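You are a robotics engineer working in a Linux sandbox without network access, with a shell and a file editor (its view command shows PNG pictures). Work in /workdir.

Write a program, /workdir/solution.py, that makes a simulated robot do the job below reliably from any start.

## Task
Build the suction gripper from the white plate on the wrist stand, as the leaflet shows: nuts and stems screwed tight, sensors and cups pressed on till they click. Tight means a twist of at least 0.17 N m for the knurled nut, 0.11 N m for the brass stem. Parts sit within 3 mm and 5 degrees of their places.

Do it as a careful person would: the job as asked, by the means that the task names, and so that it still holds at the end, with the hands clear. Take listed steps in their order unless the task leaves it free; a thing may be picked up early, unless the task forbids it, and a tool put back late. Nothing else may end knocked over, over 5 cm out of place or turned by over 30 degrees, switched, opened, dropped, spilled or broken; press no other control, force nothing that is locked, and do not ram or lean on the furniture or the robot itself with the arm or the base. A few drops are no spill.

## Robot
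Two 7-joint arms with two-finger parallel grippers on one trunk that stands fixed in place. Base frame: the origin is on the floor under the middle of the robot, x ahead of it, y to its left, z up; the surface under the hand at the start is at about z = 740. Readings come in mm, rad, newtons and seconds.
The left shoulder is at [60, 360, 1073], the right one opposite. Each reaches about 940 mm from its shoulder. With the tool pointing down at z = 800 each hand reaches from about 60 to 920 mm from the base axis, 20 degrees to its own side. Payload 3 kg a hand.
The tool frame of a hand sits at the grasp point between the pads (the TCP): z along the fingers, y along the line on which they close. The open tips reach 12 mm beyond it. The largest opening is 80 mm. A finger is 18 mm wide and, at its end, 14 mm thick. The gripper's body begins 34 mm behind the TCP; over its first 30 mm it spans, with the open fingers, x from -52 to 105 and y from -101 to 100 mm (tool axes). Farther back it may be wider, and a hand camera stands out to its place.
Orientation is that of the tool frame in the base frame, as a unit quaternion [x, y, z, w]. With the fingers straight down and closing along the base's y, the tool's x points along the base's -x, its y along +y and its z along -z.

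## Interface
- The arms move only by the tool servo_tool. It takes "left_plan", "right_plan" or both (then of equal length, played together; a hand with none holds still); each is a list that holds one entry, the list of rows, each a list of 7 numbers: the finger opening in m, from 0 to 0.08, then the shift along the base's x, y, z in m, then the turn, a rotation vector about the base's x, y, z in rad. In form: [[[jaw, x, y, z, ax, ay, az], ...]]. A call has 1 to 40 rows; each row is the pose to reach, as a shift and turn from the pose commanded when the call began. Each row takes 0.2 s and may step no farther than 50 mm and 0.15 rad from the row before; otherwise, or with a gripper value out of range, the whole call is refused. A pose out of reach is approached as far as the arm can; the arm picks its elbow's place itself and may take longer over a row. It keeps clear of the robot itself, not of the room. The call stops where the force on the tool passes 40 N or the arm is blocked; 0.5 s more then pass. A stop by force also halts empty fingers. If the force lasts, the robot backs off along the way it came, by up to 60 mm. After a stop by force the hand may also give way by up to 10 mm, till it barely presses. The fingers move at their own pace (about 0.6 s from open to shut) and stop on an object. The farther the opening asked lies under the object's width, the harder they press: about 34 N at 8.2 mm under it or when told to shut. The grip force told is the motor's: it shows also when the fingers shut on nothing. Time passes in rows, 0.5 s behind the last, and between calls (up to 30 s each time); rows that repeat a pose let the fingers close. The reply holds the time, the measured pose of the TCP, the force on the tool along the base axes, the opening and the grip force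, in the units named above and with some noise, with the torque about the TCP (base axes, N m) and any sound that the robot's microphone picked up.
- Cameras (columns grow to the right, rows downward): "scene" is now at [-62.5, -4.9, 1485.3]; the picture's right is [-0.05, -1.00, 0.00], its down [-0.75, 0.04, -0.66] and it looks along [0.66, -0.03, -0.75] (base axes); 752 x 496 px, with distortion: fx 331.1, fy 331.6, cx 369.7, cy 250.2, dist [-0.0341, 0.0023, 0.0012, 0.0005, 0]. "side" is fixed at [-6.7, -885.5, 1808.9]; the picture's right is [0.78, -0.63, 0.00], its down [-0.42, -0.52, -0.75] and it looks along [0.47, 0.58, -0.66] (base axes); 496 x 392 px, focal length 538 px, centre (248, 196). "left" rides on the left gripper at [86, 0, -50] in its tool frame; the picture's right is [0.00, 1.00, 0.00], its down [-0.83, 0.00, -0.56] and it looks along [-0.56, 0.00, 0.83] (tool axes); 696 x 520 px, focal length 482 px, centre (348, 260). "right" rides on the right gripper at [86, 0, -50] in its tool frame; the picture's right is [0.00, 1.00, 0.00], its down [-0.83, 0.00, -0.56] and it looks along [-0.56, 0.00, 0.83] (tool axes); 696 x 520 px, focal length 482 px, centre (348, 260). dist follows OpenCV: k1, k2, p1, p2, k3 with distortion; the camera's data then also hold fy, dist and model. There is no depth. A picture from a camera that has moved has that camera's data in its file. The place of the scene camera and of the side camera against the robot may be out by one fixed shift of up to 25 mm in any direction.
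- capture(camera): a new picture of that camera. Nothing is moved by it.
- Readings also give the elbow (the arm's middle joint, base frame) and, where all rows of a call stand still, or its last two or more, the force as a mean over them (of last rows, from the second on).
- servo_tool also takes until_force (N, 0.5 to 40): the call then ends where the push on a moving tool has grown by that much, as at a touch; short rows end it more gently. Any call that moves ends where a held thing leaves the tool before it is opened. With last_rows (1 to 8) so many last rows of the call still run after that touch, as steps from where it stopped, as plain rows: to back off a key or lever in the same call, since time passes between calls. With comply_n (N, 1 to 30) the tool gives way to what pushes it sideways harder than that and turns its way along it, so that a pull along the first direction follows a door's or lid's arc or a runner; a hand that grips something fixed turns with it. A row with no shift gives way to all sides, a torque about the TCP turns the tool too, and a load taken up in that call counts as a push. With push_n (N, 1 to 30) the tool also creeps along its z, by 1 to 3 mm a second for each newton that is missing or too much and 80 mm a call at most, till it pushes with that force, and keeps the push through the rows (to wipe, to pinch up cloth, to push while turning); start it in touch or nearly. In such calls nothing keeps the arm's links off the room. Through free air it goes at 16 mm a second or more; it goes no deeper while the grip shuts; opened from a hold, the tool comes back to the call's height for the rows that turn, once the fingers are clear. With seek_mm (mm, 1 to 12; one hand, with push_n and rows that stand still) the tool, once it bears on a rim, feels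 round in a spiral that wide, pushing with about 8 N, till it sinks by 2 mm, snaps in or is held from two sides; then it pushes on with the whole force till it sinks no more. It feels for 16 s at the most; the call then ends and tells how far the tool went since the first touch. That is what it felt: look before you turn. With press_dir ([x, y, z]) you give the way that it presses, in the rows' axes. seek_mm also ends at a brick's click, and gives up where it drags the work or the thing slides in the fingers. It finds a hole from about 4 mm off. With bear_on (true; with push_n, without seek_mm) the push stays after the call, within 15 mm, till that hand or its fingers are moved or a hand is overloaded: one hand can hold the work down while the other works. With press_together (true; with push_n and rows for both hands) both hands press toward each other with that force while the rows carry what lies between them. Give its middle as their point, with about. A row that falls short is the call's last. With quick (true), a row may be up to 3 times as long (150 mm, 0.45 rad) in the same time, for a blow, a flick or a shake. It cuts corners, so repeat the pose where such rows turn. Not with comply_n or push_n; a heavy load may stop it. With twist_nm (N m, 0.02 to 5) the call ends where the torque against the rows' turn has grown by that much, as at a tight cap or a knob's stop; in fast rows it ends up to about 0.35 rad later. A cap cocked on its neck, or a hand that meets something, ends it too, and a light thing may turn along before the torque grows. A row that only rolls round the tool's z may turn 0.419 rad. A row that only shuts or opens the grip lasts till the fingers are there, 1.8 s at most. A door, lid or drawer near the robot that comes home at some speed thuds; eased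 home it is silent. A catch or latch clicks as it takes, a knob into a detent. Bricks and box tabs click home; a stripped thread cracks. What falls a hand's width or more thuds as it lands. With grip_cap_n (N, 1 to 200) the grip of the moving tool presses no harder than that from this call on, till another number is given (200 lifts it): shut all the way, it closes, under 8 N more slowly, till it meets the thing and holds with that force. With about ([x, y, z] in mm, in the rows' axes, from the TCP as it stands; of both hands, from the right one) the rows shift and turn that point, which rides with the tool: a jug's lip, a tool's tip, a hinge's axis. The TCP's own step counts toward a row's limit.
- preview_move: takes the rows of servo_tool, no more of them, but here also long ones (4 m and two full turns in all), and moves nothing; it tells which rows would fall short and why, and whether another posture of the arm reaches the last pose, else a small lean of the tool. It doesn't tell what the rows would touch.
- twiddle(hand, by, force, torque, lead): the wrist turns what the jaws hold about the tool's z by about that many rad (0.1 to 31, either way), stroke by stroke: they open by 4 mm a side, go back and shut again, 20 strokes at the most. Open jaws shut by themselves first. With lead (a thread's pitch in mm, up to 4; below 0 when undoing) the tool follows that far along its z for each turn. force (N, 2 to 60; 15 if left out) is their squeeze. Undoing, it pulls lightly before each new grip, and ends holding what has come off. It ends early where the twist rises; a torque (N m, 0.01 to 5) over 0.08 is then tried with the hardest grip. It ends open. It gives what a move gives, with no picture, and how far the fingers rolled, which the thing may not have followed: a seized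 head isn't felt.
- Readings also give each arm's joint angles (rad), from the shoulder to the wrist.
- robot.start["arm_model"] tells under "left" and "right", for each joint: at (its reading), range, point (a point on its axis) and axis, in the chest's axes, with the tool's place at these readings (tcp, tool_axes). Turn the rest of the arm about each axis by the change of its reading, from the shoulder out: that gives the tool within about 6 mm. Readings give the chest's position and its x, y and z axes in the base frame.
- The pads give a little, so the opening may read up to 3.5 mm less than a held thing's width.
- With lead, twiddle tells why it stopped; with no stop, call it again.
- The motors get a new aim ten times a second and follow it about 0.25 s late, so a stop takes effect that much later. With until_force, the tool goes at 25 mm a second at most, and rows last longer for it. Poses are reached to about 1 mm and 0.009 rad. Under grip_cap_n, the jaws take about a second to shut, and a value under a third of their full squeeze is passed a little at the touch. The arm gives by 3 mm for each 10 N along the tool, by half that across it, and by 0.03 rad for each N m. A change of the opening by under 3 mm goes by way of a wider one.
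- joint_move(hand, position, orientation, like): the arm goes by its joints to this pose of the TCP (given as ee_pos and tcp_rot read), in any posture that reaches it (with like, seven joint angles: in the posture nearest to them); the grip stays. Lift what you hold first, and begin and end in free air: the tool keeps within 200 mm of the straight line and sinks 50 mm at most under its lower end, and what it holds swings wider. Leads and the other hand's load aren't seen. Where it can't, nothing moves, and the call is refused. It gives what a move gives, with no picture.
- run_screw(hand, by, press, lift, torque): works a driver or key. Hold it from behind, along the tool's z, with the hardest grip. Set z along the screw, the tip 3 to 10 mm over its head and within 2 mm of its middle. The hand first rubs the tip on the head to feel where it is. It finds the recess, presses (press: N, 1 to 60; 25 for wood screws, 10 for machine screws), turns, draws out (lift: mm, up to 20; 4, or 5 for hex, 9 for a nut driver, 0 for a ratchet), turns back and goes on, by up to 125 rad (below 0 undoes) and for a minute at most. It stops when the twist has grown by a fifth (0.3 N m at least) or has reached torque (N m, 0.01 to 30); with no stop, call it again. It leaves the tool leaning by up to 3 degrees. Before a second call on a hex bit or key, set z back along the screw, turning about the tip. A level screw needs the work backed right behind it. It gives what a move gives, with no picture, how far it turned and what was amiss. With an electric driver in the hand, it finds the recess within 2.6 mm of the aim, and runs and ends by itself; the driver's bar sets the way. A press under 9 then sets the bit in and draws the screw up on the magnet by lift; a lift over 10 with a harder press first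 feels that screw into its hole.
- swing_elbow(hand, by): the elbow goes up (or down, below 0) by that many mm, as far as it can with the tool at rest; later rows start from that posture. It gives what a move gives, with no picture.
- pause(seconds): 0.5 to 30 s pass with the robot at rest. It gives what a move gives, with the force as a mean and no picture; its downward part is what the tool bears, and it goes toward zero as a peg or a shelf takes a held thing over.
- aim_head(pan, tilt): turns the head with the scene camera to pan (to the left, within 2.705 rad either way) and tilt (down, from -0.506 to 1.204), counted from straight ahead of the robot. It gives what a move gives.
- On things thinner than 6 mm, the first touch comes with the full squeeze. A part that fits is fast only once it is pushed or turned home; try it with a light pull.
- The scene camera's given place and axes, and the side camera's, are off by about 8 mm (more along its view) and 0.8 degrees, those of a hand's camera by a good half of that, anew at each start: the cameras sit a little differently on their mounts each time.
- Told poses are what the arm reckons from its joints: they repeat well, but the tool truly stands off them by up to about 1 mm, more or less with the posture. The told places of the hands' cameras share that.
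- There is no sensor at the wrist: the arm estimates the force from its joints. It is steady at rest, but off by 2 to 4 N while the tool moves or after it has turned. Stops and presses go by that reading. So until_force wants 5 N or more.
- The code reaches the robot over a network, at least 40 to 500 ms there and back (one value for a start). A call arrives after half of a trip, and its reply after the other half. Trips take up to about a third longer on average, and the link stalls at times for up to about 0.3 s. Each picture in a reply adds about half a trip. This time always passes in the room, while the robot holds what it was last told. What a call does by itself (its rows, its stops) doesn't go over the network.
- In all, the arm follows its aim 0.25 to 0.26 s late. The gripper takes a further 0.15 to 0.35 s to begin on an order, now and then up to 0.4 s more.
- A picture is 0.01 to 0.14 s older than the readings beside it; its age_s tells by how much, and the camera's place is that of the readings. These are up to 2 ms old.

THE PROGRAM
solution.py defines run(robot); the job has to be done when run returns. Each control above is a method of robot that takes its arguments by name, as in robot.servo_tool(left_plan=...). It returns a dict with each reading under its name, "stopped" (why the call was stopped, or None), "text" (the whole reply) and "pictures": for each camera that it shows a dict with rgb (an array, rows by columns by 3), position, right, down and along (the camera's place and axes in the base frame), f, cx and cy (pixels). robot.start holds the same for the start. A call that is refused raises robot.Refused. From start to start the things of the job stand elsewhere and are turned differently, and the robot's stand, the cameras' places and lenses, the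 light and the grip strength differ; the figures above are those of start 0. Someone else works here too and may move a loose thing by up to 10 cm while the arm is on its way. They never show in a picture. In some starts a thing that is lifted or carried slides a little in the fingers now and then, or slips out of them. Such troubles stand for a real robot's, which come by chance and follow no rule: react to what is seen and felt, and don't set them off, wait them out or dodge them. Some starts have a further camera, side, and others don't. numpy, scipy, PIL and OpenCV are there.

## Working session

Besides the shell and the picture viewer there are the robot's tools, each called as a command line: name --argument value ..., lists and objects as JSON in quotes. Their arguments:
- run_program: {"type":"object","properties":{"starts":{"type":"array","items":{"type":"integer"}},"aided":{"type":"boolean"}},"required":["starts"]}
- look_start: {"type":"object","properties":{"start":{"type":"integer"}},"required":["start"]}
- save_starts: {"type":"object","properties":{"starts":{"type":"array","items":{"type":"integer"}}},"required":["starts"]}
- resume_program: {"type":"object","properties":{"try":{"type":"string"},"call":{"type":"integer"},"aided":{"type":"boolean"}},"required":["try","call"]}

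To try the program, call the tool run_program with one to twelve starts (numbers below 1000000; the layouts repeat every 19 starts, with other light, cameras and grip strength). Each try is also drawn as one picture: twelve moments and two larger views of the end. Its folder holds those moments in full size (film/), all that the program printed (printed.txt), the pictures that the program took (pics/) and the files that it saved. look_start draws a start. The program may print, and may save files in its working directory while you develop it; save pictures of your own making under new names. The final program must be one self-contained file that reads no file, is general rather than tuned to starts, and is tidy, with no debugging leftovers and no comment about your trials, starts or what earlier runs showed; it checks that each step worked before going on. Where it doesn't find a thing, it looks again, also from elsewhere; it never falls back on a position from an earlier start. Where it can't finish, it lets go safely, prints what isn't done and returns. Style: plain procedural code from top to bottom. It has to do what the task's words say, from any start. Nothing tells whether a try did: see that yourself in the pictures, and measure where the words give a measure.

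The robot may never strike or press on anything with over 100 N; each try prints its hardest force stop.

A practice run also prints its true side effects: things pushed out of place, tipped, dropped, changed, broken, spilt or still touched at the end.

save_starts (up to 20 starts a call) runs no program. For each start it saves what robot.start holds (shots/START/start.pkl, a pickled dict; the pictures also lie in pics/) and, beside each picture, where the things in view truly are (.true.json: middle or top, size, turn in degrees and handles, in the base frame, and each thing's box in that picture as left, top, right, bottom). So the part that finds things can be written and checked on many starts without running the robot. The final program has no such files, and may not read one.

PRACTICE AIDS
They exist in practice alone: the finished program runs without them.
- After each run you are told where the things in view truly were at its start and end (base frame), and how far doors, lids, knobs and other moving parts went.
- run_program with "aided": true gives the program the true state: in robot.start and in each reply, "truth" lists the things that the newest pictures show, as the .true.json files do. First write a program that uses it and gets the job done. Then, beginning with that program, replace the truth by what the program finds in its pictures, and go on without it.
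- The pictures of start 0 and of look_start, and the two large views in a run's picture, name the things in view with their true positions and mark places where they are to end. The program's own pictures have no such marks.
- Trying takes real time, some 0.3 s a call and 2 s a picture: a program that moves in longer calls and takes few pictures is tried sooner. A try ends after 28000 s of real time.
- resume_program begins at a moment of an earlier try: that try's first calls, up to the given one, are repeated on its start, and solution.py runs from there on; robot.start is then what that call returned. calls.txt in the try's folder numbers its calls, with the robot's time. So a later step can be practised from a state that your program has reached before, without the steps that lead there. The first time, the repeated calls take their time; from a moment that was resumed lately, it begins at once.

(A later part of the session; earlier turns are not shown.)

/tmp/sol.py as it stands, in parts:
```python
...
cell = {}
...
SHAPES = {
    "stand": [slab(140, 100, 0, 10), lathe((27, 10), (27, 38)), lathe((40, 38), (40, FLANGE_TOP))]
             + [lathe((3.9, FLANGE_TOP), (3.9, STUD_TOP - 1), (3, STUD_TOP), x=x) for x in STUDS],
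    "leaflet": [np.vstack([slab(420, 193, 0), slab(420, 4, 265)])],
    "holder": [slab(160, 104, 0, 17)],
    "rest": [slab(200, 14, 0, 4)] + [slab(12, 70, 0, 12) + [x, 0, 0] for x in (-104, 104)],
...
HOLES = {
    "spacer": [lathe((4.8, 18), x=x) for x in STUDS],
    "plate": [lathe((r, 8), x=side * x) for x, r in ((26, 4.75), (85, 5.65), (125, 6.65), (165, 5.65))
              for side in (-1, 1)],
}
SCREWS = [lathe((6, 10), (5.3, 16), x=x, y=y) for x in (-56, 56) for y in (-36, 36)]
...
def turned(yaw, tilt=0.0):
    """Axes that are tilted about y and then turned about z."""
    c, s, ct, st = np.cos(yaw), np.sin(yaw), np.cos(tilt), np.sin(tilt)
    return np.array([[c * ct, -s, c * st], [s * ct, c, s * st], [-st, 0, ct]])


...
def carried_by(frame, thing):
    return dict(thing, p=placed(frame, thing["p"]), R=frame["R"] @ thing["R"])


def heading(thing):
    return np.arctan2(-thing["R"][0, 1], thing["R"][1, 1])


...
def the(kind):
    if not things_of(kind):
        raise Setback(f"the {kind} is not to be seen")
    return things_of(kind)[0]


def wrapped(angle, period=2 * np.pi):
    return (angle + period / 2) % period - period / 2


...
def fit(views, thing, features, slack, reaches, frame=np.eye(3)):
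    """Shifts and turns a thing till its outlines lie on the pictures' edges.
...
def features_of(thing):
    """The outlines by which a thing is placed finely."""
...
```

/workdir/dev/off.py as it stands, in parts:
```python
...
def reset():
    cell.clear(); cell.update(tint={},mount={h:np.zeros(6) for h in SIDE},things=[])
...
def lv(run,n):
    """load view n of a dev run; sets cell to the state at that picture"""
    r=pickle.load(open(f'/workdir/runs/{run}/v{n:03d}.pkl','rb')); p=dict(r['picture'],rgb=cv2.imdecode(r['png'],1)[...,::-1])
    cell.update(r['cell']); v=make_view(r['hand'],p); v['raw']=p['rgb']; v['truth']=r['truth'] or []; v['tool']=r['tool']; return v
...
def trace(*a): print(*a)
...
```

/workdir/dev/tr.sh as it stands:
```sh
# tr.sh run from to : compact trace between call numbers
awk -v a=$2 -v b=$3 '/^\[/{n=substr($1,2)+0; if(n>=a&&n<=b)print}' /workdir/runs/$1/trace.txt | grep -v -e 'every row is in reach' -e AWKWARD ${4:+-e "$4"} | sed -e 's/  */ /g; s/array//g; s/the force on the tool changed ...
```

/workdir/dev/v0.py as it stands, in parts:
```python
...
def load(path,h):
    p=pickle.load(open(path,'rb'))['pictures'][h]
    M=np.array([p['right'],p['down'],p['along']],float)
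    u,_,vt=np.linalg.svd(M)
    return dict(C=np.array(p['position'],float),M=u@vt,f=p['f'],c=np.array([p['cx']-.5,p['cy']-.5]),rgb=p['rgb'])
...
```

run_program --starts '[21,22,23,24,25,46,29,30]' --aided true

```text
start 21: the program ran to its end; ended at 1288 s after 796 calls; force stops 0; side effects: none; picture: runs/016_start21/film.png
truly, at the start (base frame, mm): spacer block middle [749.0, -255.0, 749.0], turned -171.0 degrees; white tool plate middle [541.0, -219.0, 756.0], turned -93.0 degrees; knurled nut middle [476.0, 172.0, 747.0], turned -9.0 degrees; knurled nut middle [686.0, 6.0, 747.0], turned -52.0 degrees; brass stem middle [783.0, -131.0, 757.0], turned 68.0 degrees; brass stem middle [414.0, -116.0, 757.0], turned -109.0 degrees; brass stem middle [519.0, 282.0, 757.0], turned 43.0 degrees; brass stem middle [550.0, 40.0, 757.0], turned -38.0 degrees; part sensor middle [796.0, 267.0, 762.0], turned -100.0 degrees; part sensor middle [737.0, 107.0, 762.0], turned 51.0 degrees; suction cup middle [668.0, -440.0, 755.0], turned -94.0 degrees; suction cup middle [736.0, -519.0, 755.0], turned 1.0 degrees; suction cup middle [630.0, -286.0, 755.0], turned 36.0 degrees; suction cup middle [583.0, -533.0, 755.0], turned -9.0 degrees; plate rest middle [541.0, -219.0, 746.0], turned -93.0 degrees; stem holder middle [640.0, 155.0, 748.0], turned -90.0 degrees
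truly, at the end (base frame, mm): spacer block middle [661.0, -150.0, 799.0], turned -90.0 degrees; white tool plate middle [661.0, -150.0, 812.0], turned -90.0 degrees; knurled nut middle [660.0, -176.0, 823.0], turned 21.0 degrees; knurled nut middle [660.0, -124.0, 823.0], turned -16.0 degrees; brass stem middle [661.0, -65.0, 826.0], turned 150.0 degrees; brass stem middle [660.0, -315.0, 826.0], turned -30.0 degrees; brass stem middle [661.0, 15.0, 826.0], turned -31.0 degrees; brass stem middle [660.0, -235.0, 826.0], turned 30.0 degrees; part sensor middle [661.0, -25.0, 828.0], turned 170.0 degrees; part sensor middle [660.0, -275.0, 828.0], turned 141.0 degrees; suction cup middle [661.0, 15.0, 847.0], turned 41.0 degrees; suction cup middle [660.0, -315.0, 847.0], turned 106.0 degrees; suction cup middle [660.0, -235.0, 847.0], turned 91.0 degrees; suction cup middle [661.0, -65.0, 847.0], turned 96.0 degrees
Setback with the spacer: the cup is no longer where it was
The suction gripper is built.
time 1288.1 calls 796 pictures 147 setbacks 1

start 22: the program ran to its end; ended at 1413 s after 788 calls; force stops 0; side effects: none; picture: runs/016_start22/film.png
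truly, at the start (base frame, mm): spacer block middle [672.0, -232.0, 749.0], turned 38.0 degrees; white tool plate middle [539.0, 37.0, 756.0], turned -95.0 degrees; knurled nut middle [465.0, 311.0, 747.0], turned 112.0 degrees; knurled nut middle [668.0, 235.0, 747.0], turned 51.0 degrees; brass stem middle [483.0, 421.0, 757.0], turned -59.0 degrees; brass stem middle [632.0, 170.0, 757.0], turned -126.0 degrees; brass stem middle [827.0, 336.0, 757.0], turned 158.0 degrees; brass stem middle [545.0, 295.0, 757.0], turned 167.0 degrees; part sensor middle [747.0, 181.0, 762.0], turned 96.0 degrees; part sensor middle [497.0, 255.0, 762.0], turned -100.0 degrees; suction cup middle [773.0, 93.0, 755.0], turned -163.0 degrees; suction cup middle [425.0, -41.0, 755.0], turned -28.0 degrees; suction cup middle [803.0, -303.0, 755.0], turned 88.0 degrees; suction cup middle [728.0, -107.0, 755.0], turned 112.0 degrees; plate rest middle [539.0, 37.0, 746.0], turned -95.0 degrees; stem holder middle [640.0, 355.0, 748.0], turned -90.0 degrees
truly, at the end (base frame, mm): spacer block middle [661.0, 50.0, 799.0], turned 90.0 degrees; white tool plate middle [660.0, 51.0, 812.0], turned -89.0 degrees; knurled nut middle [660.0, 76.0, 823.0], turned 16.0 degrees; knurled nut middle [660.0, 24.0, 823.0], turned 71.0 degrees; brass stem middle [661.0, -34.0, 826.0], turned -150.0 degrees; brass stem middle [663.0, -114.0, 826.0], turned -30.0 degrees; brass stem middle [657.0, 216.0, 826.0], turned 91.0 degrees; brass stem middle [658.0, 136.0, 826.0], turned 91.0 degrees; part sensor middle [662.0, -74.0, 828.0], turned 126.0 degrees; part sensor middle [658.0, 176.0, 828.0], turned -174.0 degrees; suction cup middle [661.0, -34.0, 847.0], turned -118.0 degrees; suction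 cup middle [658.0, 136.0, 847.0], turned -72.0 degrees; suction cup middle [657.0, 216.0, 847.0], turned -1.0 degrees; suction cup middle [663.0, -114.0, 847.0], turned -172.0 degrees; stem holder middle [640.0, 355.0, 748.0], turned -90.0 degrees
The suction gripper is built.
time 1413.2 calls 788 pictures 142 setbacks 0

start 23: the program ran to its end; ended at 2703 s after 1248 calls; force stops 0; side effects: none; picture: runs/016_start23/film.png
truly, at the start (base frame, mm): spacer block middle [613.0, -165.0, 749.0], turned 94.0 degrees; white tool plate middle [513.0, -77.0, 756.0], turned -90.0 degrees; knurled nut middle [436.0, 158.0, 747.0], turned -151.0 degrees; knurled nut middle [530.0, 152.0, 747.0], turned -77.0 degrees; brass stem middle [873.0, 232.0, 757.0], turned 23.0 degrees; brass stem middle [726.0, 461.0, 757.0], turned 123.0 degrees; brass stem middle [523.0, 380.0, 757.0], turned 27.0 degrees; brass stem middle [692.0, 108.0, 757.0], turned -147.0 degrees; part sensor middle [724.0, 242.0, 748.0], turned -103.0 degrees; part sensor middle [443.0, 208.0, 762.0], turned 142.0 degrees; suction cup middle [697.0, -166.0, 755.0], turned 74.0 degrees; suction cup middle [763.0, -49.0, 755.0], turned -8.0 degrees; suction cup middle [639.0, -296.0, 755.0], turned -75.0 degrees; suction cup middle [734.0, -338.0, 755.0], turned -126.0 degrees; plate rest middle [513.0, -77.0, 746.0], turned -90.0 degrees; stem holder middle [646.0, 314.0, 748.0], turned -102.0 degrees
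truly, at the end (base frame, mm): spacer block middle [660.0, 0.0, 799.0], turned 90.0 degrees; white tool plate middle [660.0, 0.0, 812.0], turned -90.0 degrees; knurled nut middle [660.0, 26.0, 823.0], turned -169.0 degrees; knurled nut middle [660.0, -26.0, 823.0], turned 178.0 degrees; brass stem middle [660.0, -85.0, 826.0], turned -31.0 degrees; brass stem middle [661.0, 85.0, 826.0], turned 29.0 degrees; brass stem middle [661.0, 165.0, 826.0], turned -91.0 degrees; brass stem middle [659.0, -165.0, 826.0], turned -31.0 degrees; part sensor middle [661.0, 125.0, 828.0], turned -34.0 degrees; part sensor middle [659.0, -125.0, 828.0], turned 170.0 degrees; suction cup middle [653.0, -163.0, 756.0], turned -47.0 degrees; suction cup middle [660.0, -85.0, 847.0], turned 36.0 degrees; suction cup middle [661.0, 85.0, 847.0], turned -30.0 degrees; suction cup middle [659.0, -165.0, 847.0], turned -36.0 degrees; stem holder middle [646.0, 314.0, 748.0], turned -102.0 degrees; leaflet middle [917.0, -24.0, 873.0], turned -86.0 degrees
Setback with the cup: the cup has slipped out of the fingers
Setback with the cup: no cup can be picked up
Setback with the cup: no cup can be picked up
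Setback with the cup: no cup can be picked up
Setback with the cup: no cup can be picked up
Setback with the cup: no cup can be picked up
Setback with the cup: no cup can be picked up
Setback with the cup: no cup can be picked up
Setback with the cup: no cup can be picked up
Setback with the cup: no cup can be picked up
Setback with the cup: no cup can be picked up
Setback with the cup: no cup can be picked up
Setback with the cup: no cup can be picked up
Setback with the cup: no cup can be picked up
Setback with the cup: no cup can be picked up
time 2702.2 calls 1248 pictures 334 setbacks 15

start 24: the program ran to its end; ended at 1315 s after 768 calls; force stops 0; side effects: none; picture: runs/016_start24/film.png
truly, at the start (base frame, mm): spacer block middle [496.0, -415.0, 749.0], turned 108.0 degrees; white tool plate middle [538.0, -89.0, 756.0], turned -95.0 degrees; knurled nut middle [620.0, 122.0, 747.0], turned 94.0 degrees; knurled nut middle [513.0, 292.0, 747.0], turned -140.0 degrees; brass stem middle [841.0, 268.0, 757.0], turned 105.0 degrees; brass stem middle [453.0, 79.0, 757.0], turned 152.0 degrees; brass stem middle [441.0, 283.0, 757.0], turned 148.0 degrees; brass stem middle [746.0, 225.0, 757.0], turned 119.0 degrees; part sensor middle [483.0, 207.0, 762.0], turned -89.0 degrees; part sensor middle [773.0, 43.0, 762.0], turned 80.0 degrees; suction cup middle [419.0, -152.0, 755.0], turned 59.0 degrees; suction cup middle [714.0, -156.0, 755.0], turned 126.0 degrees; suction cup middle [602.0, -322.0, 755.0], turned 12.0 degrees; suction cup middle [746.0, -6.0, 755.0], turned 17.0 degrees; stem holder middle [640.0, 255.0, 748.0], turned -90.0 degrees; plate rest middle [538.0, -89.0, 746.0], turned -95.0 degrees
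truly, at the end (base frame, mm): spacer block middle [661.0, -50.0, 799.0], turned -90.0 degrees; white tool plate middle [661.0, -50.0, 812.0], turned -90.0 degrees; knurled nut middle [660.0, -76.0, 823.0], turned -162.0 degrees; knurled nut middle [660.0, -24.0, 823.0], turned 96.0 degrees; brass stem middle [660.0, -215.0, 826.0], turned 90.0 degrees; brass stem middle [660.0, -135.0, 826.0], turned -150.0 degrees; brass stem middle [661.0, 35.0, 826.0], turned 150.0 degrees; brass stem middle [661.0, 115.0, 826.0], turned 30.0 degrees; part sensor middle [661.0, 75.0, 828.0], turned -164.0 degrees; part sensor middle [660.0, -175.0, 828.0], turned 124.0 degrees; suction cup middle [660.0, -135.0, 847.0], turned 104.0 degrees; suction cup middle [660.0, -215.0, 847.0], turned 170.0 degrees; suction cup middle [661.0, 115.0, 847.0], turned -49.0 degrees; suction cup middle [661.0, 35.0, 847.0], turned 92.0 degrees
The suction gripper is built.
time 1315.1 calls 768 pictures 139 setbacks 0

start 25: the program ran to its end; ended at 1499 s after 821 calls; force stops 0; side effects: none; picture: runs/016_start25/film.png
truly, at the start (base frame, mm): spacer block middle [472.0, -256.0, 749.0], turned 37.0 degrees; white tool plate middle [546.0, 60.0, 756.0], turned -81.0 degrees; knurled nut middle [427.0, 305.0, 747.0], turned 46.0 degrees; knurled nut middle [664.0, 158.0, 747.0], turned -54.0 degrees; brass stem middle [534.0, 335.0, 757.0], turned 11.0 degrees; brass stem middle [452.0, 41.0, 757.0], turned -132.0 degrees; brass stem middle [730.0, 337.0, 757.0], turned 88.0 degrees; brass stem middle [725.0, 167.0, 757.0], turned 30.0 degrees; part sensor middle [633.0, 212.0, 762.0], turned -68.0 degrees; part sensor middle [704.0, 239.0, 762.0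], turned 28.0 degrees; suction cup middle [788.0, 89.0, 755.0], turned -161.0 degrees; suction cup middle [686.0, -146.0, 755.0], turned 148.0 degrees; suction cup middle [608.0, -296.0, 755.0], turned 14.0 degrees; suction cup middle [447.0, -150.0, 755.0], turned 160.0 degrees; stem holder middle [640.0, 355.0, 748.0], turned -90.0 degrees; plate rest middle [546.0, 60.0, 746.0], turned -81.0 degrees
truly, at the end (base frame, mm): spacer block middle [660.0, 50.0, 799.0], turned 89.0 degrees; white tool plate middle [660.0, 50.0, 812.0], turned -90.0 degrees; knurled nut middle [660.0, 24.0, 823.0], turned -48.0 degrees; knurled nut middle [660.0, 76.0, 823.0], turned -107.0 degrees; brass stem middle [660.0, 135.0, 826.0], turned -91.0 degrees; brass stem middle [661.0, -115.0, 826.0], turned -90.0 degrees; brass stem middle [659.0, 215.0, 826.0], turned -30.0 degrees; brass stem middle [661.0, -35.0, 826.0], turned 89.0 degrees; part sensor middle [659.0, 175.0, 828.0], turned -112.0 degrees; part sensor middle [661.0, -75.0, 828.0], turned 59.0 degrees; suction cup middle [660.0, 135.0, 847.0], turned 79.0 degrees; suction cup middle [661.0, -35.0, 847.0], turned -90.0 degrees; suction cup middle [659.0, 215.0, 847.0], turned -30.0 degrees; suction cup middle [661.0, -115.0, 847.0], turned -139.0 degrees; stem holder middle [640.0, 355.0, 748.0], turned -90.0 degrees
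The suction gripper is built.
time 1499.2 calls 821 pictures 142 setbacks 0

start 46: the program ran to its end; ended at 1501 s after 773 calls; force stops 0; side effects: none; picture: runs/016_start46/film.png
truly, at the start (base frame, mm): spacer block middle [687.0, -320.0, 749.0], turned -40.0 degrees; white tool plate middle [495.0, -132.0, 756.0], turned -105.0 degrees; knurled nut middle [541.0, 96.0, 747.0], turned -65.0 degrees; knurled nut middle [768.0, -5.0, 747.0], turned 32.0 degrees; brass stem middle [772.0, 281.0, 749.0], turned -3.0 degrees; brass stem middle [745.0, -52.0, 757.0], turned -158.0 degrees; brass stem middle [552.0, 181.0, 757.0], turned 88.0 degrees; brass stem middle [605.0, -61.0, 757.0], turned -44.0 degrees; part sensor middle [779.0, -103.0, 762.0], turned 40.0 degrees; part sensor middle [456.0, 96.0, 762.0], turned -23.0 degrees; suction cup middle [778.0, -582.0, 755.0], turned -103.0 degrees; suction cup middle [685.0, -495.0, 755.0], turned 10.0 degrees; suction cup middle [749.0, -475.0, 755.0], turned 95.0 degrees; suction cup middle [794.0, -155.0, 755.0], turned 160.0 degrees; plate rest middle [495.0, -132.0, 746.0], turned -105.0 degrees; stem holder middle [737.0, 174.0, 748.0], turned -113.0 degrees
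truly, at the end (base frame, mm): spacer block middle [660.0, -149.0, 799.0], turned 90.0 degrees; white tool plate middle [660.0, -150.0, 812.0], turned -90.0 degrees; knurled nut middle [660.0, -176.0, 823.0], turned 33.0 degrees; knurled nut middle [660.0, -124.0, 823.0], turned 10.0 degrees; brass stem middle [660.0, -65.0, 826.0], turned -90.0 degrees; brass stem middle [659.0, -235.0, 826.0], turned -90.0 degrees; brass stem middle [660.0, 15.0, 826.0], turned 150.0 degrees; brass stem middle [659.0, -315.0, 826.0], turned -91.0 degrees; part sensor middle [660.0, -25.0, 828.0], turned 130.0 degrees; part sensor middle [659.0, -275.0, 828.0], turned 22.0 degrees; suction cup middle [660.0, 15.0, 847.0], turned 2.0 degrees; suction cup middle [659.0, -235.0, 847.0], turned 116.0 degrees; suction cup middle [660.0, -65.0, 847.0], turned -161.0 degrees; suction cup middle [659.0, -315.0, 847.0], turned -156.0 degrees
The suction gripper is built.
time 1501.0 calls 773 pictures 139 setbacks 0

start 29: the program ran to its end; ended at 1345 s after 820 calls; force stops 0; side effects: none; picture: runs/016_start29/film.png
truly, at the start (base frame, mm): spacer block middle [518.0, -420.0, 749.0], turned -17.0 degrees; white tool plate middle [607.0, -175.0, 756.0], turned -84.0 degrees; knurled nut middle [477.0, -42.0, 747.0], turned 175.0 degrees; knurled nut middle [737.0, 75.0, 747.0], turned -42.0 degrees; brass stem middle [567.0, 163.0, 757.0], turned 118.0 degrees; brass stem middle [793.0, 21.0, 757.0], turned 48.0 degrees; brass stem middle [785.0, 198.0, 757.0], turned 5.0 degrees; brass stem middle [853.0, 248.0, 757.0], turned -137.0 degrees; part sensor middle [722.0, 356.0, 762.0], turned -130.0 degrees; part sensor middle [800.0, 142.0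, 762.0], turned -123.0 degrees; suction cup middle [714.0, -256.0, 755.0], turned -167.0 degrees; suction cup middle [608.0, -533.0, 755.0], turned 103.0 degrees; suction cup middle [828.0, -218.0, 755.0], turned 155.0 degrees; suction cup middle [814.0, -132.0, 755.0], turned -42.0 degrees; stem holder middle [690.0, 205.0, 748.0], turned -90.0 degrees; plate rest middle [607.0, -175.0, 746.0], turned -84.0 degrees
truly, at the end (base frame, mm): spacer block middle [711.0, -100.0, 799.0], turned 90.0 degrees; white tool plate middle [711.0, -100.0, 812.0], turned -90.0 degrees; knurled nut middle [710.0, -74.0, 823.0], turned -147.0 degrees; knurled nut middle [710.0, -126.0, 823.0], turned -21.0 degrees; brass stem middle [710.0, -185.0, 826.0], turned 149.0 degrees; brass stem middle [710.0, -265.0, 826.0], turned 90.0 degrees; brass stem middle [711.0, 65.0, 826.0], turned -31.0 degrees; brass stem middle [711.0, -15.0, 826.0], turned -91.0 degrees; part sensor middle [710.0, -225.0, 828.0], turned -55.0 degrees; part sensor middle [711.0, 25.0, 828.0], turned 147.0 degrees; suction cup middle [711.0, 65.0, 847.0], turned 131.0 degrees; suction cup middle [710.0, -265.0, 847.0], turned -153.0 degrees; suction cup middle [710.0, -185.0, 847.0], turned -144.0 degrees; suction cup middle [711.0, -15.0, 847.0], turned 31.0 degrees
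The suction gripper is built.
time 1344.6 calls 820 pictures 144 setbacks 0

start 30: the program ran to its end; ended at 1128 s after 730 calls; force stops 0; side effects: none; picture: runs/016_start30/film.png
truly, at the start (base frame, mm): spacer block middle [713.0, -557.0, 749.0], turned -173.0 degrees; white tool plate middle [551.0, -80.0, 756.0], turned -91.0 degrees; knurled nut middle [543.0, 166.0, 747.0], turned 22.0 degrees; knurled nut middle [797.0, 134.0, 747.0], turned -163.0 degrees; brass stem middle [664.0, 276.0, 757.0], turned -125.0 degrees; brass stem middle [810.0, -202.0, 757.0], turned -34.0 degrees; brass stem middle [470.0, 196.0, 757.0], turned -74.0 degrees; brass stem middle [716.0, -36.0, 757.0], turned 26.0 degrees; part sensor middle [598.0, 193.0, 762.0], turned -112.0 degrees; part sensor middle [519.0, 216.0, 762.0], turned 134.0 degrees; suction cup middle [651.0, -244.0, 755.0], turned 7.0 degrees; suction cup middle [698.0, -475.0, 755.0], turned -133.0 degrees; suction cup middle [771.0, -360.0, 755.0], turned -21.0 degrees; suction cup middle [479.0, -416.0, 755.0], turned 96.0 degrees; stem holder middle [690.0, 155.0, 748.0], turned -90.0 degrees; plate rest middle [551.0, -80.0, 746.0], turned -91.0 degrees
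truly, at the end (base frame, mm): spacer block middle [710.0, -150.0, 799.0], turned -90.0 degrees; white tool plate middle [710.0, -150.0, 812.0], turned -90.0 degrees; knurled nut middle [710.0, -176.0, 823.0], turned 26.0 degrees; knurled nut middle [710.0, -124.0, 823.0], turned -97.0 degrees; brass stem middle [712.0, 15.0, 826.0], turned -150.0 degrees; brass stem middle [710.0, -235.0, 826.0], turned 30.0 degrees; brass stem middle [711.0, -65.0, 826.0], turned -150.0 degrees; brass stem middle [709.0, -315.0, 826.0], turned 89.0 degrees; part sensor middle [711.0, -25.0, 828.0], turned -53.0 degrees; part sensor middle [710.0, -275.0, 828.0], turned 178.0 degrees; suction cup middle [711.0, -65.0, 847.0], turned 53.0 degrees; suction cup middle [709.0, -315.0, 847.0], turned -28.0 degrees; suction cup middle [712.0, 15.0, 847.0], turned -82.0 degrees; suction cup middle [710.0, -235.0, 847.0], turned -160.0 degrees
The suction gripper is built.
time 1127.8 calls 730 pictures 133 setbacks 0
```

```bash
cd /workdir/dev; n=$(grep -m1 "SETBACK" ../runs/016_start23/trace.txt | cut -d' ' -f1 | tr -d '['); W=230 bash tr.sh 016_start23 $((n-4)) $((n+1)); grep "SURVEY" ../runs/016_start23/trace.txt | tail -n 2 | grep -o "cup([^)]*)" | tr '\n' ' '; echo; for s in 21 22 23 24 25 46 29 30; do grep "SEAT plate\|SEAT spacer" ../runs/016_start$s/trace.txt | grep -o "[ON ]*SEAT [a-z]*([^)]*)" | tr '\n' ' '; echo; done; grep "  plate" ../runs/016_start22/trace.txt
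```

```text
[684 1315s p115] R 2 {'until_force': 12} [435.8 -143.5 764.4] off [-0.11 -0.03 0.23] 0.002 F [0.1 -1.7 -0.7] Tz 0.05 open 49.2 0.0 q [0.4 0.4 0.1 -0.2 0.1] 
[685 1317s p115] R 1 {'grip_cap_n': 200} [435.8 -143.6 764.3] off [-0.08 0.08 0.26] 0.006 F [-0.2 -1.4 -0.7] Tz 0.04 open 35.6 20.5 q [0.4 0.4 0.1 -0.2 0.1] 
[685 1317s p115] GRASP right cup(435.7,-143.5,739.6 y-0.1 t0 s0.93) [435.69 -143.53 764.63 0.52 0.] load [0.11 0. 24.77] opening 35.6
[686 1318s p115] R 4 [435.7 -143.8 820.] off [-0.01 0.27 -0.37] 0.006 F [0.7 -1.1 -0.7] Tz -0.3 open 35.6 20.7 q [0.4 0.2 0.1 -0.1 0.1] 
[687 1321s p115] R 9 [510.4 -163.1 820.] off [-0.02 -0.12 -0.26] 0.006 F [0.3 -2.6 0.4] Tz -0.04 open 35.6 20.4 q [0.1 0.3 0.3 -0.2 -1.] 
[688 1324s p115] R 8 [660.8 -164.6 889.6] off [-0.42 1.38 0.4] 0.01 F [-0.4 -0.3 -0.9] Tz -0.03 open 0.0 16.6 q [0. 0.5 0.3 -0.2 -1.1] ['heard: thud', 'stopped in row 8 (right hand): the held thing left the tool']
[688 1324s p115] SETBACK the cup has slipped out of the fingers @ run>fit_part>bring_over>travel>move>send
[689 1325s p115] R 1 [659.5 -164.7 889.7] off [1.3 0.1 -0.1] 0.002 F [0.4 -1.4 -0.8] Tz -0.05 open 10.0 0.1 q [0. 0.5 0.3 -0.2 -1.1] 
cup(659.4,-165.4,832.0 y88.6 t0 s0.90) cup(659.7,-85.7,832.0 y88.8 t0 s0.89) cup(660.9,84.5,832.0 y89.4 t0 s0.90) cup(659.5,-163.3,770.0 y0.0 t180 s0.44) cup(659.4,-165.4,832.0 y88.6 t0 s0.90) cup(659.7,-85.7,832.0 y88.8 t0 s0.89) cup(660.9,84.5,832.0 y89.4 t0 s0.90) cup(659.4,-163.7,770.0 y-0.0 t180 s0.43) 
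 SEAT spacer(659.9,-150.0,790.0 y89.8 t0 s0.00)  ON SEAT spacer(660.6,-149.1,789.2 y89.8 t0 s0.85)  SEAT plate(660.3,-149.7,808.0 y89.9 t0 s0.00)  ON SEAT plate(660.3,-150.0,808.5 y89.9 t0 s0.75) 
 SEAT spacer(660.0,50.6,790.0 y89.2 t0 s0.00)  ON SEAT spacer(660.4,51.0,790.0 y89.2 t0 s0.87)  SEAT plate(659.8,50.8,808.0 y89.3 t0 s0.00)  ON SEAT plate(660.0,50.4,809.0 y90.4 t0 s0.66) 
 SEAT spacer(661.2,1.7,790.0 y89.9 t0 s0.00)  ON SEAT spacer(660.8,0.2,788.8 y89.3 t0 s0.92)  SEAT plate(661.4,1.4,808.0 y89.9 t0 s0.00)  ON SEAT plate(661.7,1.8,808.5 y89.6 t0 s0.76) 
 SEAT spacer(659.9,-49.5,790.0 y90.0 t0 s0.00)  ON SEAT spacer(660.3,-48.9,789.6 y90.2 t0 s0.88)  SEAT plate(659.9,-49.4,808.0 y90.1 t0 s0.00)  ON SEAT plate(660.1,-49.9,808.8 y90.2 t0 s0.73) 
 SEAT spacer(659.8,50.0,790.0 y90.1 t0 s0.00)  ON SEAT spacer(660.2,48.6,788.3 y89.7 t0 s0.89)  SEAT plate(659.9,49.8,808.0 y90.1 t0 s0.00)  ON SEAT plate(659.8,50.4,808.9 y90.8 t0 s0.78) 
 SEAT spacer(660.3,-149.7,790.0 y89.7 t0 s0.00)  ON SEAT spacer(659.5,-148.9,789.9 y90.0 t0 s0.79)  SEAT plate(660.1,-149.8,808.0 y89.8 t0 s0.00)  ON SEAT plate(659.7,-150.1,808.5 y89.9 t0 s0.77) 
 SEAT spacer(710.1,-99.1,790.0 y89.7 t0 s0.00)  ON SEAT spacer(710.5,-98.9,789.7 y89.9 t0 s0.86)  SEAT plate(710.3,-99.2,808.0 y89.8 t0 s0.00)  ON SEAT plate(710.5,-99.1,808.5 y89.9 t0 s0.74) 
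 SEAT spacer(710.2,-149.4,790.0 y89.8 t0 s0.00)  ON SEAT spacer(710.4,-148.5,789.4 y90.0 t0 s0.86)  SEAT plate(710.3,-149.3,808.0 y89.8 t0 s0.00)  ON SEAT plate(710.4,-149.4,808.5 y89.8 t0 s0.69) 
[243 399s p57]   plate nut(660.3,25.1,816.1 y90.3 t0 s0.00)
[322 560s p64]   plate nut(659.4,76.2,815.9 y91.1 t0 s0.00)
[397 716s p71]   plate stem(662.5,-113.8,809.2 y90.5 t0 s0.00)
[453 823s p78]   plate stem(661.5,-34.6,808.9 y91.0 t0 s0.00)
[504 920s p85]   plate stem(658.5,135.7,808.8 y91.1 t0 s0.00)
[555 1016s p92]   plate stem(657.3,215.0,808.6 y90.9 t0 s0.00)
[609 1120s p99]   plate sensor(661.7,-74.1,805.7 y90.3 t0 s0.00)
[636 1164s p106]   plate sensor(657.9,175.1,805.5 y91.0 t0 s0.00)
```

View /workdir/runs/016_start23/film.png

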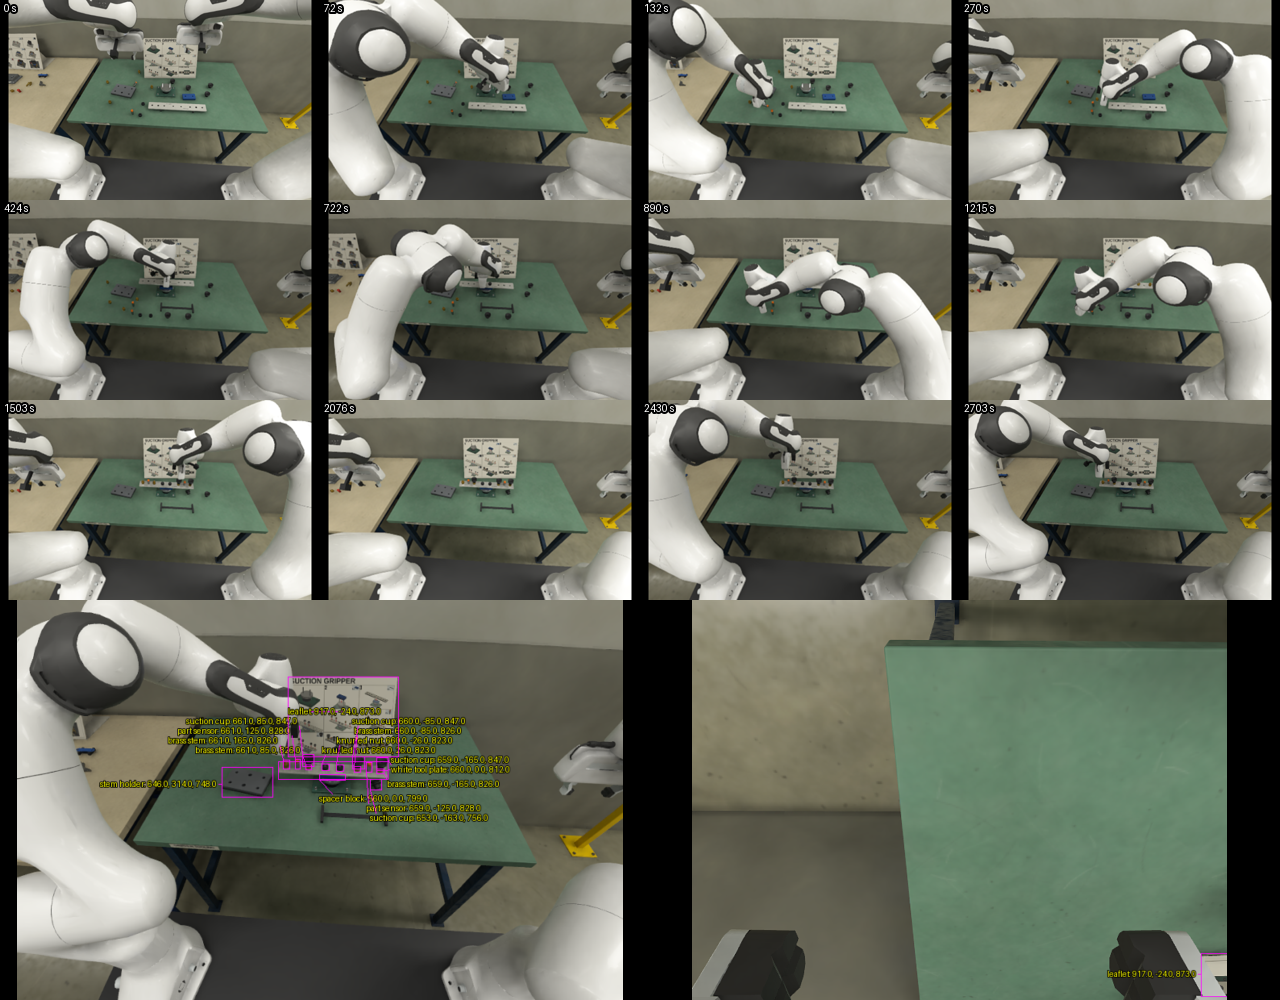

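```bash
cd /workdir/dev; cat > t22.py <<'E'
exec(open('off.py').read())
import re
for run in sorted(glob.glob('/workdir/runs/01[456]_*')):
    run=run.split('/')[-1]; tr=open(f'/workdir/runs/{run}/trace.txt').read()
    m=re.findall(r'p(\d+)\] LOAD plate',tr)
    if not m: continue
    n=int(m[-1]); reset(); v=lv(run,n); load=cell['load']; tool=v['tool']
    v['floor']=len(v['light'])-2
    features = [([piece], "rgb") for piece in HOLES['plate']] + [(SHAPES['plate'], "rgb")]
    held,share=fit([v],carried_by(tool,load),features,[0.05,1,3,.002,.004,.01],(5,3,1.5,.8),turned(heading(tool)))
    d=lambda a:round(float(np.degrees(wrapped(a,np.pi/2))),2)
    seat=re.findall(r'\] SEAT plate\(.*? y(\S+)',tr)[-1]; on=re.findall(r'ON SEAT plate\(.*? y(\S+)',tr)[-1]
    last=pickle.load(open(sorted(glob.glob(f'/workdir/runs/{run}/v*.pkl'))[-1],'rb'))['truth']
    st=np.array([t['centre'] for t in last if t['centre'][2]>820 and t['name']!='leaflet'])
    true=round(-np.degrees(np.polyfit(st[:,1],st[:,0],1)[0]),2) if len(st)>5 else None
    print(run,v['hand'],'prior',d(heading(carried_by(tool,load))-heading(tool)),'meas',d(heading(held)-heading(tool)),'seat',seat,'on',on,'true',true, 'mount',np.degrees(cell['mount'][v['hand']][3:]))
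E
python t22.py; n=$(grep "LOAD plate" ../runs/016_start22/trace.txt | tail -n1| cut -d' ' -f1 | tr -d '['); W=230 bash tr.sh 016_start22 $((n-3)) $((n+5))
```

```text
014_start0 right prior 0.2 meas 0.01 seat 89.9 on 90.0 true -0.21 mount [ 0.17 -0.28 -0.17]
014_start13 right prior 0.29 meas 0.43 seat 89.6 on 89.3 true -0.68 mount [ 0.08 -0.26 -0.2 ]
014_start17 right prior 0.08 meas -0.29 seat 89.8 on 89.7 true -0.32 mount [-0.31 -0.04 -0.04]
014_start9 right prior 0.1 meas -0.09 seat 89.7 on 89.9 true None mount [0.02 0.15 0.11]
015_start20 right prior 0.04 meas -0.05 seat 89.9 on 90.3 true -0.0 mount [ 0.18 -0.27 -0.12]
015_start26 right prior 0.1 meas 0.45 seat 90.2 on 90.1 true -0.21 mount [0.13 0.21 0.14]
015_start27 right prior -0.02 meas -0.0 seat 89.7 on 89.2 true None mount [0.36 0.1  0.2 ]
015_start28 right prior -0.12 meas 0.09 seat 89.6 on 89.5 true -0.53 mount [0.06 0.36 0.16]
016_start21 right prior 0.17 meas 1.03 seat 89.9 on 89.9 true -0.21 mount [ 0.18 -0.44 -0.27]
016_start22 right prior -0.11 meas -0.74 seat 89.3 on 90.4 true 1.01 mount [-0.03 -0.16 -0.09]
016_start23 left prior -0.04 meas 0.03 seat 89.9 on 89.6 true -0.38 mount [0.39 0.   0.06]
016_start24 right prior -0.19 meas 0.38 seat 90.1 on 90.2 true -0.21 mount [ 0.04 -0.11 -0.03]
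016_start25 left prior -0.04 meas -0.93 seat 90.1 on 90.8 true 0.36 mount [0.01 0.18 0.17]
016_start29 right prior 0.07 meas -0.23 seat 89.8 on 89.9 true -0.21 mount [ 0.09 -0.21 -0.22]
016_start30 right prior 0.21 meas -0.07 seat 89.8 on 89.8 true -0.43 mount [0.16 0.07 0.04]
016_start46 right prior -0.07 meas -0.08 seat 89.8 on 89.9 true -0.21 mount [0.15 0.37 0.25]
[222 370s p52] R 1 {'grip_cap_n': 200} [528.2 39.1 762.1] off [-0.11 0.14 0.] 0.002 F [-0.3 -0.8 0.8] Tz -0.03 open 55.9 36.9 q [0.3 0.8 0.4 -0.5 -0.5] 
[222 370s p52] GRASP right plate(528.1,39.3,753.2 y84.6 t0 s0.00) [528.09 39.26 762.19 1.48 0.] load [-0.09 -0. 8.71] opening 55.9
[223 372s p52] R 4 [528. 39. 817.3] off [0.09 0.26 -0.11] 0.003 F [1.1 0.9 -5.5] Tz 0.01 open 55.9 36.7 q [0.3 0.6 0.4 -0.4 -0.5] 
[224 374s p52] R 6 [661.8 49.8 858.2] off [-0.27 0.37 0.8] 0.004 F [0.4 -0.3 -5.6] Tz -0.03 open 55.9 37.0 q [0.3 0.9 0.4 -0.4 -0.8] 
[225 374s p53] LOAD plate [-0.09 -0. 8.71] -> [-0.06 0.42 8.72] share 0.41
[226 375s p53] R 3 [660. 51.1 841.1] off [0.2 -0.38 -0.38] 0.007 F [0.5 0.5 -3.9] Tz 0.0 open 55.9 36.5 q [0.3 0.9 0.4 -0.4 -0.8] 
[227 377s p53] R 8 {'until_force': 8} [660.8 50.6 839.1] off [-0.66 0.23 -24.15] 0.006 F [-0.4 -1.6 -5.1] Tz 0.0 open 55.9 37.2 q [0.3 0.9 0.4 -0.4 -0.8] ['stopped in row 3 (right hand): touch']
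[227 377s p53] TOUCH plate [0.63 -0.11 22.38]
[228 379s p53] R 6 {'push_n': 8} [660.9 50.2 838.7] off [-0.1 0.4 0.4] 0.009 F [-3.9 -5.5 2.6] Tz -0.03 open 55.9 37.1 q [0.3 0.9 0.4 -0.4 -0.8] 
[228 379s p53] PUSHED plate [0.74 -0.53 21.98]
[229 382s p53] R 6 {'push_n': 8, 'seek_mm': 4} [659.9 48.9 818.2] off [0.93 1.58 20.78] 0.014 F [0. -0.3 -2.9] Tz -0.01 open 55.9 36.8 q [0.3 0.9 0.4 -0.4 -0.8] ['the right tool went since the first touch: [-0.7, -1.4, -20.4]', 's
[229 382s p53] PUSHED plate {'seek_mm': 4} [-0.29 -1.76 1.48]
[230 384s p53] R 1 [659.9 49.1 818.4] off [0. -0.2 -0.2] 0.0 F [0.4 -0.6 -1.2] Tz 0.03 open 77.9 0.0 q [0.3 0.9 0.4 -0.4 -0.8] 
```

```bash
cd /workdir/runs; for d in 01[456]_*; do grep -m1 "SURVEY" $d/trace.txt | grep -o "stand([^)]*)"; done | tr '\n' ' '; cd ../dev; cat > t23.py <<'E'
exec(open('off.py').read())
import re
out=[]
for run in sorted(glob.glob('/workdir/runs/01[456]_*')):
    run=run.split('/')[-1]; tr=open(f'/workdir/runs/{run}/trace.txt').read()
    n=int(re.findall(r'p(\d+)\] SEAT spacer',tr)[-1]); reset(); vs=[lv(run,n-1),lv(run,n)]
    st=the('stand'); F=features_of(st); row=[np.degrees(heading(st))]
    for f in (F,[F[0],F[1]],[F[0],F[2]],[F[0],F[3]],[F[0],(SCREWS,'rgb')],[F[0],([SHAPES['stand'][0]],'rgb')]):
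        row.append(np.degrees(heading(fit(vs,st,f,[3,3,0,0,0,.03],(4,2,1))[0])))
    out.append(row); print(run,vs[0]['hand'],np.array(row), np.degrees(heading(vs[1]['tool'])).round())
print(np.mean(out,0),np.std(out,0))
E
python t23.py
```

```text
stand(660.5,-100.7,740.0 y90.3 t0 s0.92) stand(709.8,-50.7,740.0 y89.9 t0 s0.88) stand(710.6,-99.5,740.0 y89.9 t0 s0.91) stand(660.9,49.1,740.0 y90.0 t0 s0.89) stand(660.2,-49.9,740.0 y90.1 t0 s0.88) stand(710.6,-99.8,740.0 y90.2 t0 s0.92) stand(661.1,-150.4,740.0 y90.1 t0 s0.92) stand(660.9,49.3,740.0 y89.9 t0 s0.90) stand(659.6,-150.5,740.0 y90.2 t0 s0.90) stand(661.5,50.2,740.0 y89.8 t0 s0.85) stand(662.0,-0.1,740.0 y89.6 t0 s0.86) stand(660.8,-49.5,740.0 y89.9 t0 s0.88) stand(661.0,49.9,740.0 y90.0 t0 s0.88) stand(710.2,-100.3,740.0 y90.3 t0 s0.87) stand(710.2,-149.4,740.0 y90.2 t0 s0.93) stand(660.0,-150.3,740.0 y89.8 t0 s0.91) 014_start0 right [90.27 89.73 89.61 91.17 89.96 90.09 91.18] 90.0
014_start13 right [89.89 89.59 89.55 90.94 89.63 89.78 90.97] 90.0
014_start17 right [89.92 89.77 89.51 91.23 89.88 90.01 91.22] 90.0
014_start9 right [90.04 89.57 89.5  89.42 89.61 89.75 89.37] 90.0
015_start20 right [90.13 89.96 89.98 90.77 90.02 90.33 90.72] 90.0
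015_start26 right [90.23 89.88 89.51 91.3  90.01 90.17 91.31] 90.0
015_start27 right [90.09 89.63 89.54 89.94 89.69 89.67 89.98] 90.0
015_start28 right [89.92 89.63 89.53 91.29 89.76 89.88 91.29] 90.0
016_start21 right [90.17 89.82 89.73 91.34 89.87 90.03 91.25] 90.0
016_start22 right [89.81 89.19 88.87 89.49 89.32 89.45 89.49] 90.0
016_start23 left [89.57 89.91 89.89 89.51 89.95 89.75 89.56] -90.0
016_start24 right [89.93 89.96 89.8  90.84 90.04 90.24 90.93] 90.0
016_start25 left [90.04 90.05 90.1  88.9  90.   90.01 88.83] -90.0
016_start29 right [90.32 89.71 89.53 90.   89.83 89.91 89.98] 90.0
016_start30 right [90.24 89.76 89.54 91.25 89.88 89.94 91.24] 90.0
016_start46 right [89.82 89.71 89.65 90.24 89.81 89.89 90.3 ] 90.0
[90.02 89.74 89.62 90.48 89.83 89.93 90.48] [0.2  0.2  0.26 0.8  0.19 0.22 0.81]
```

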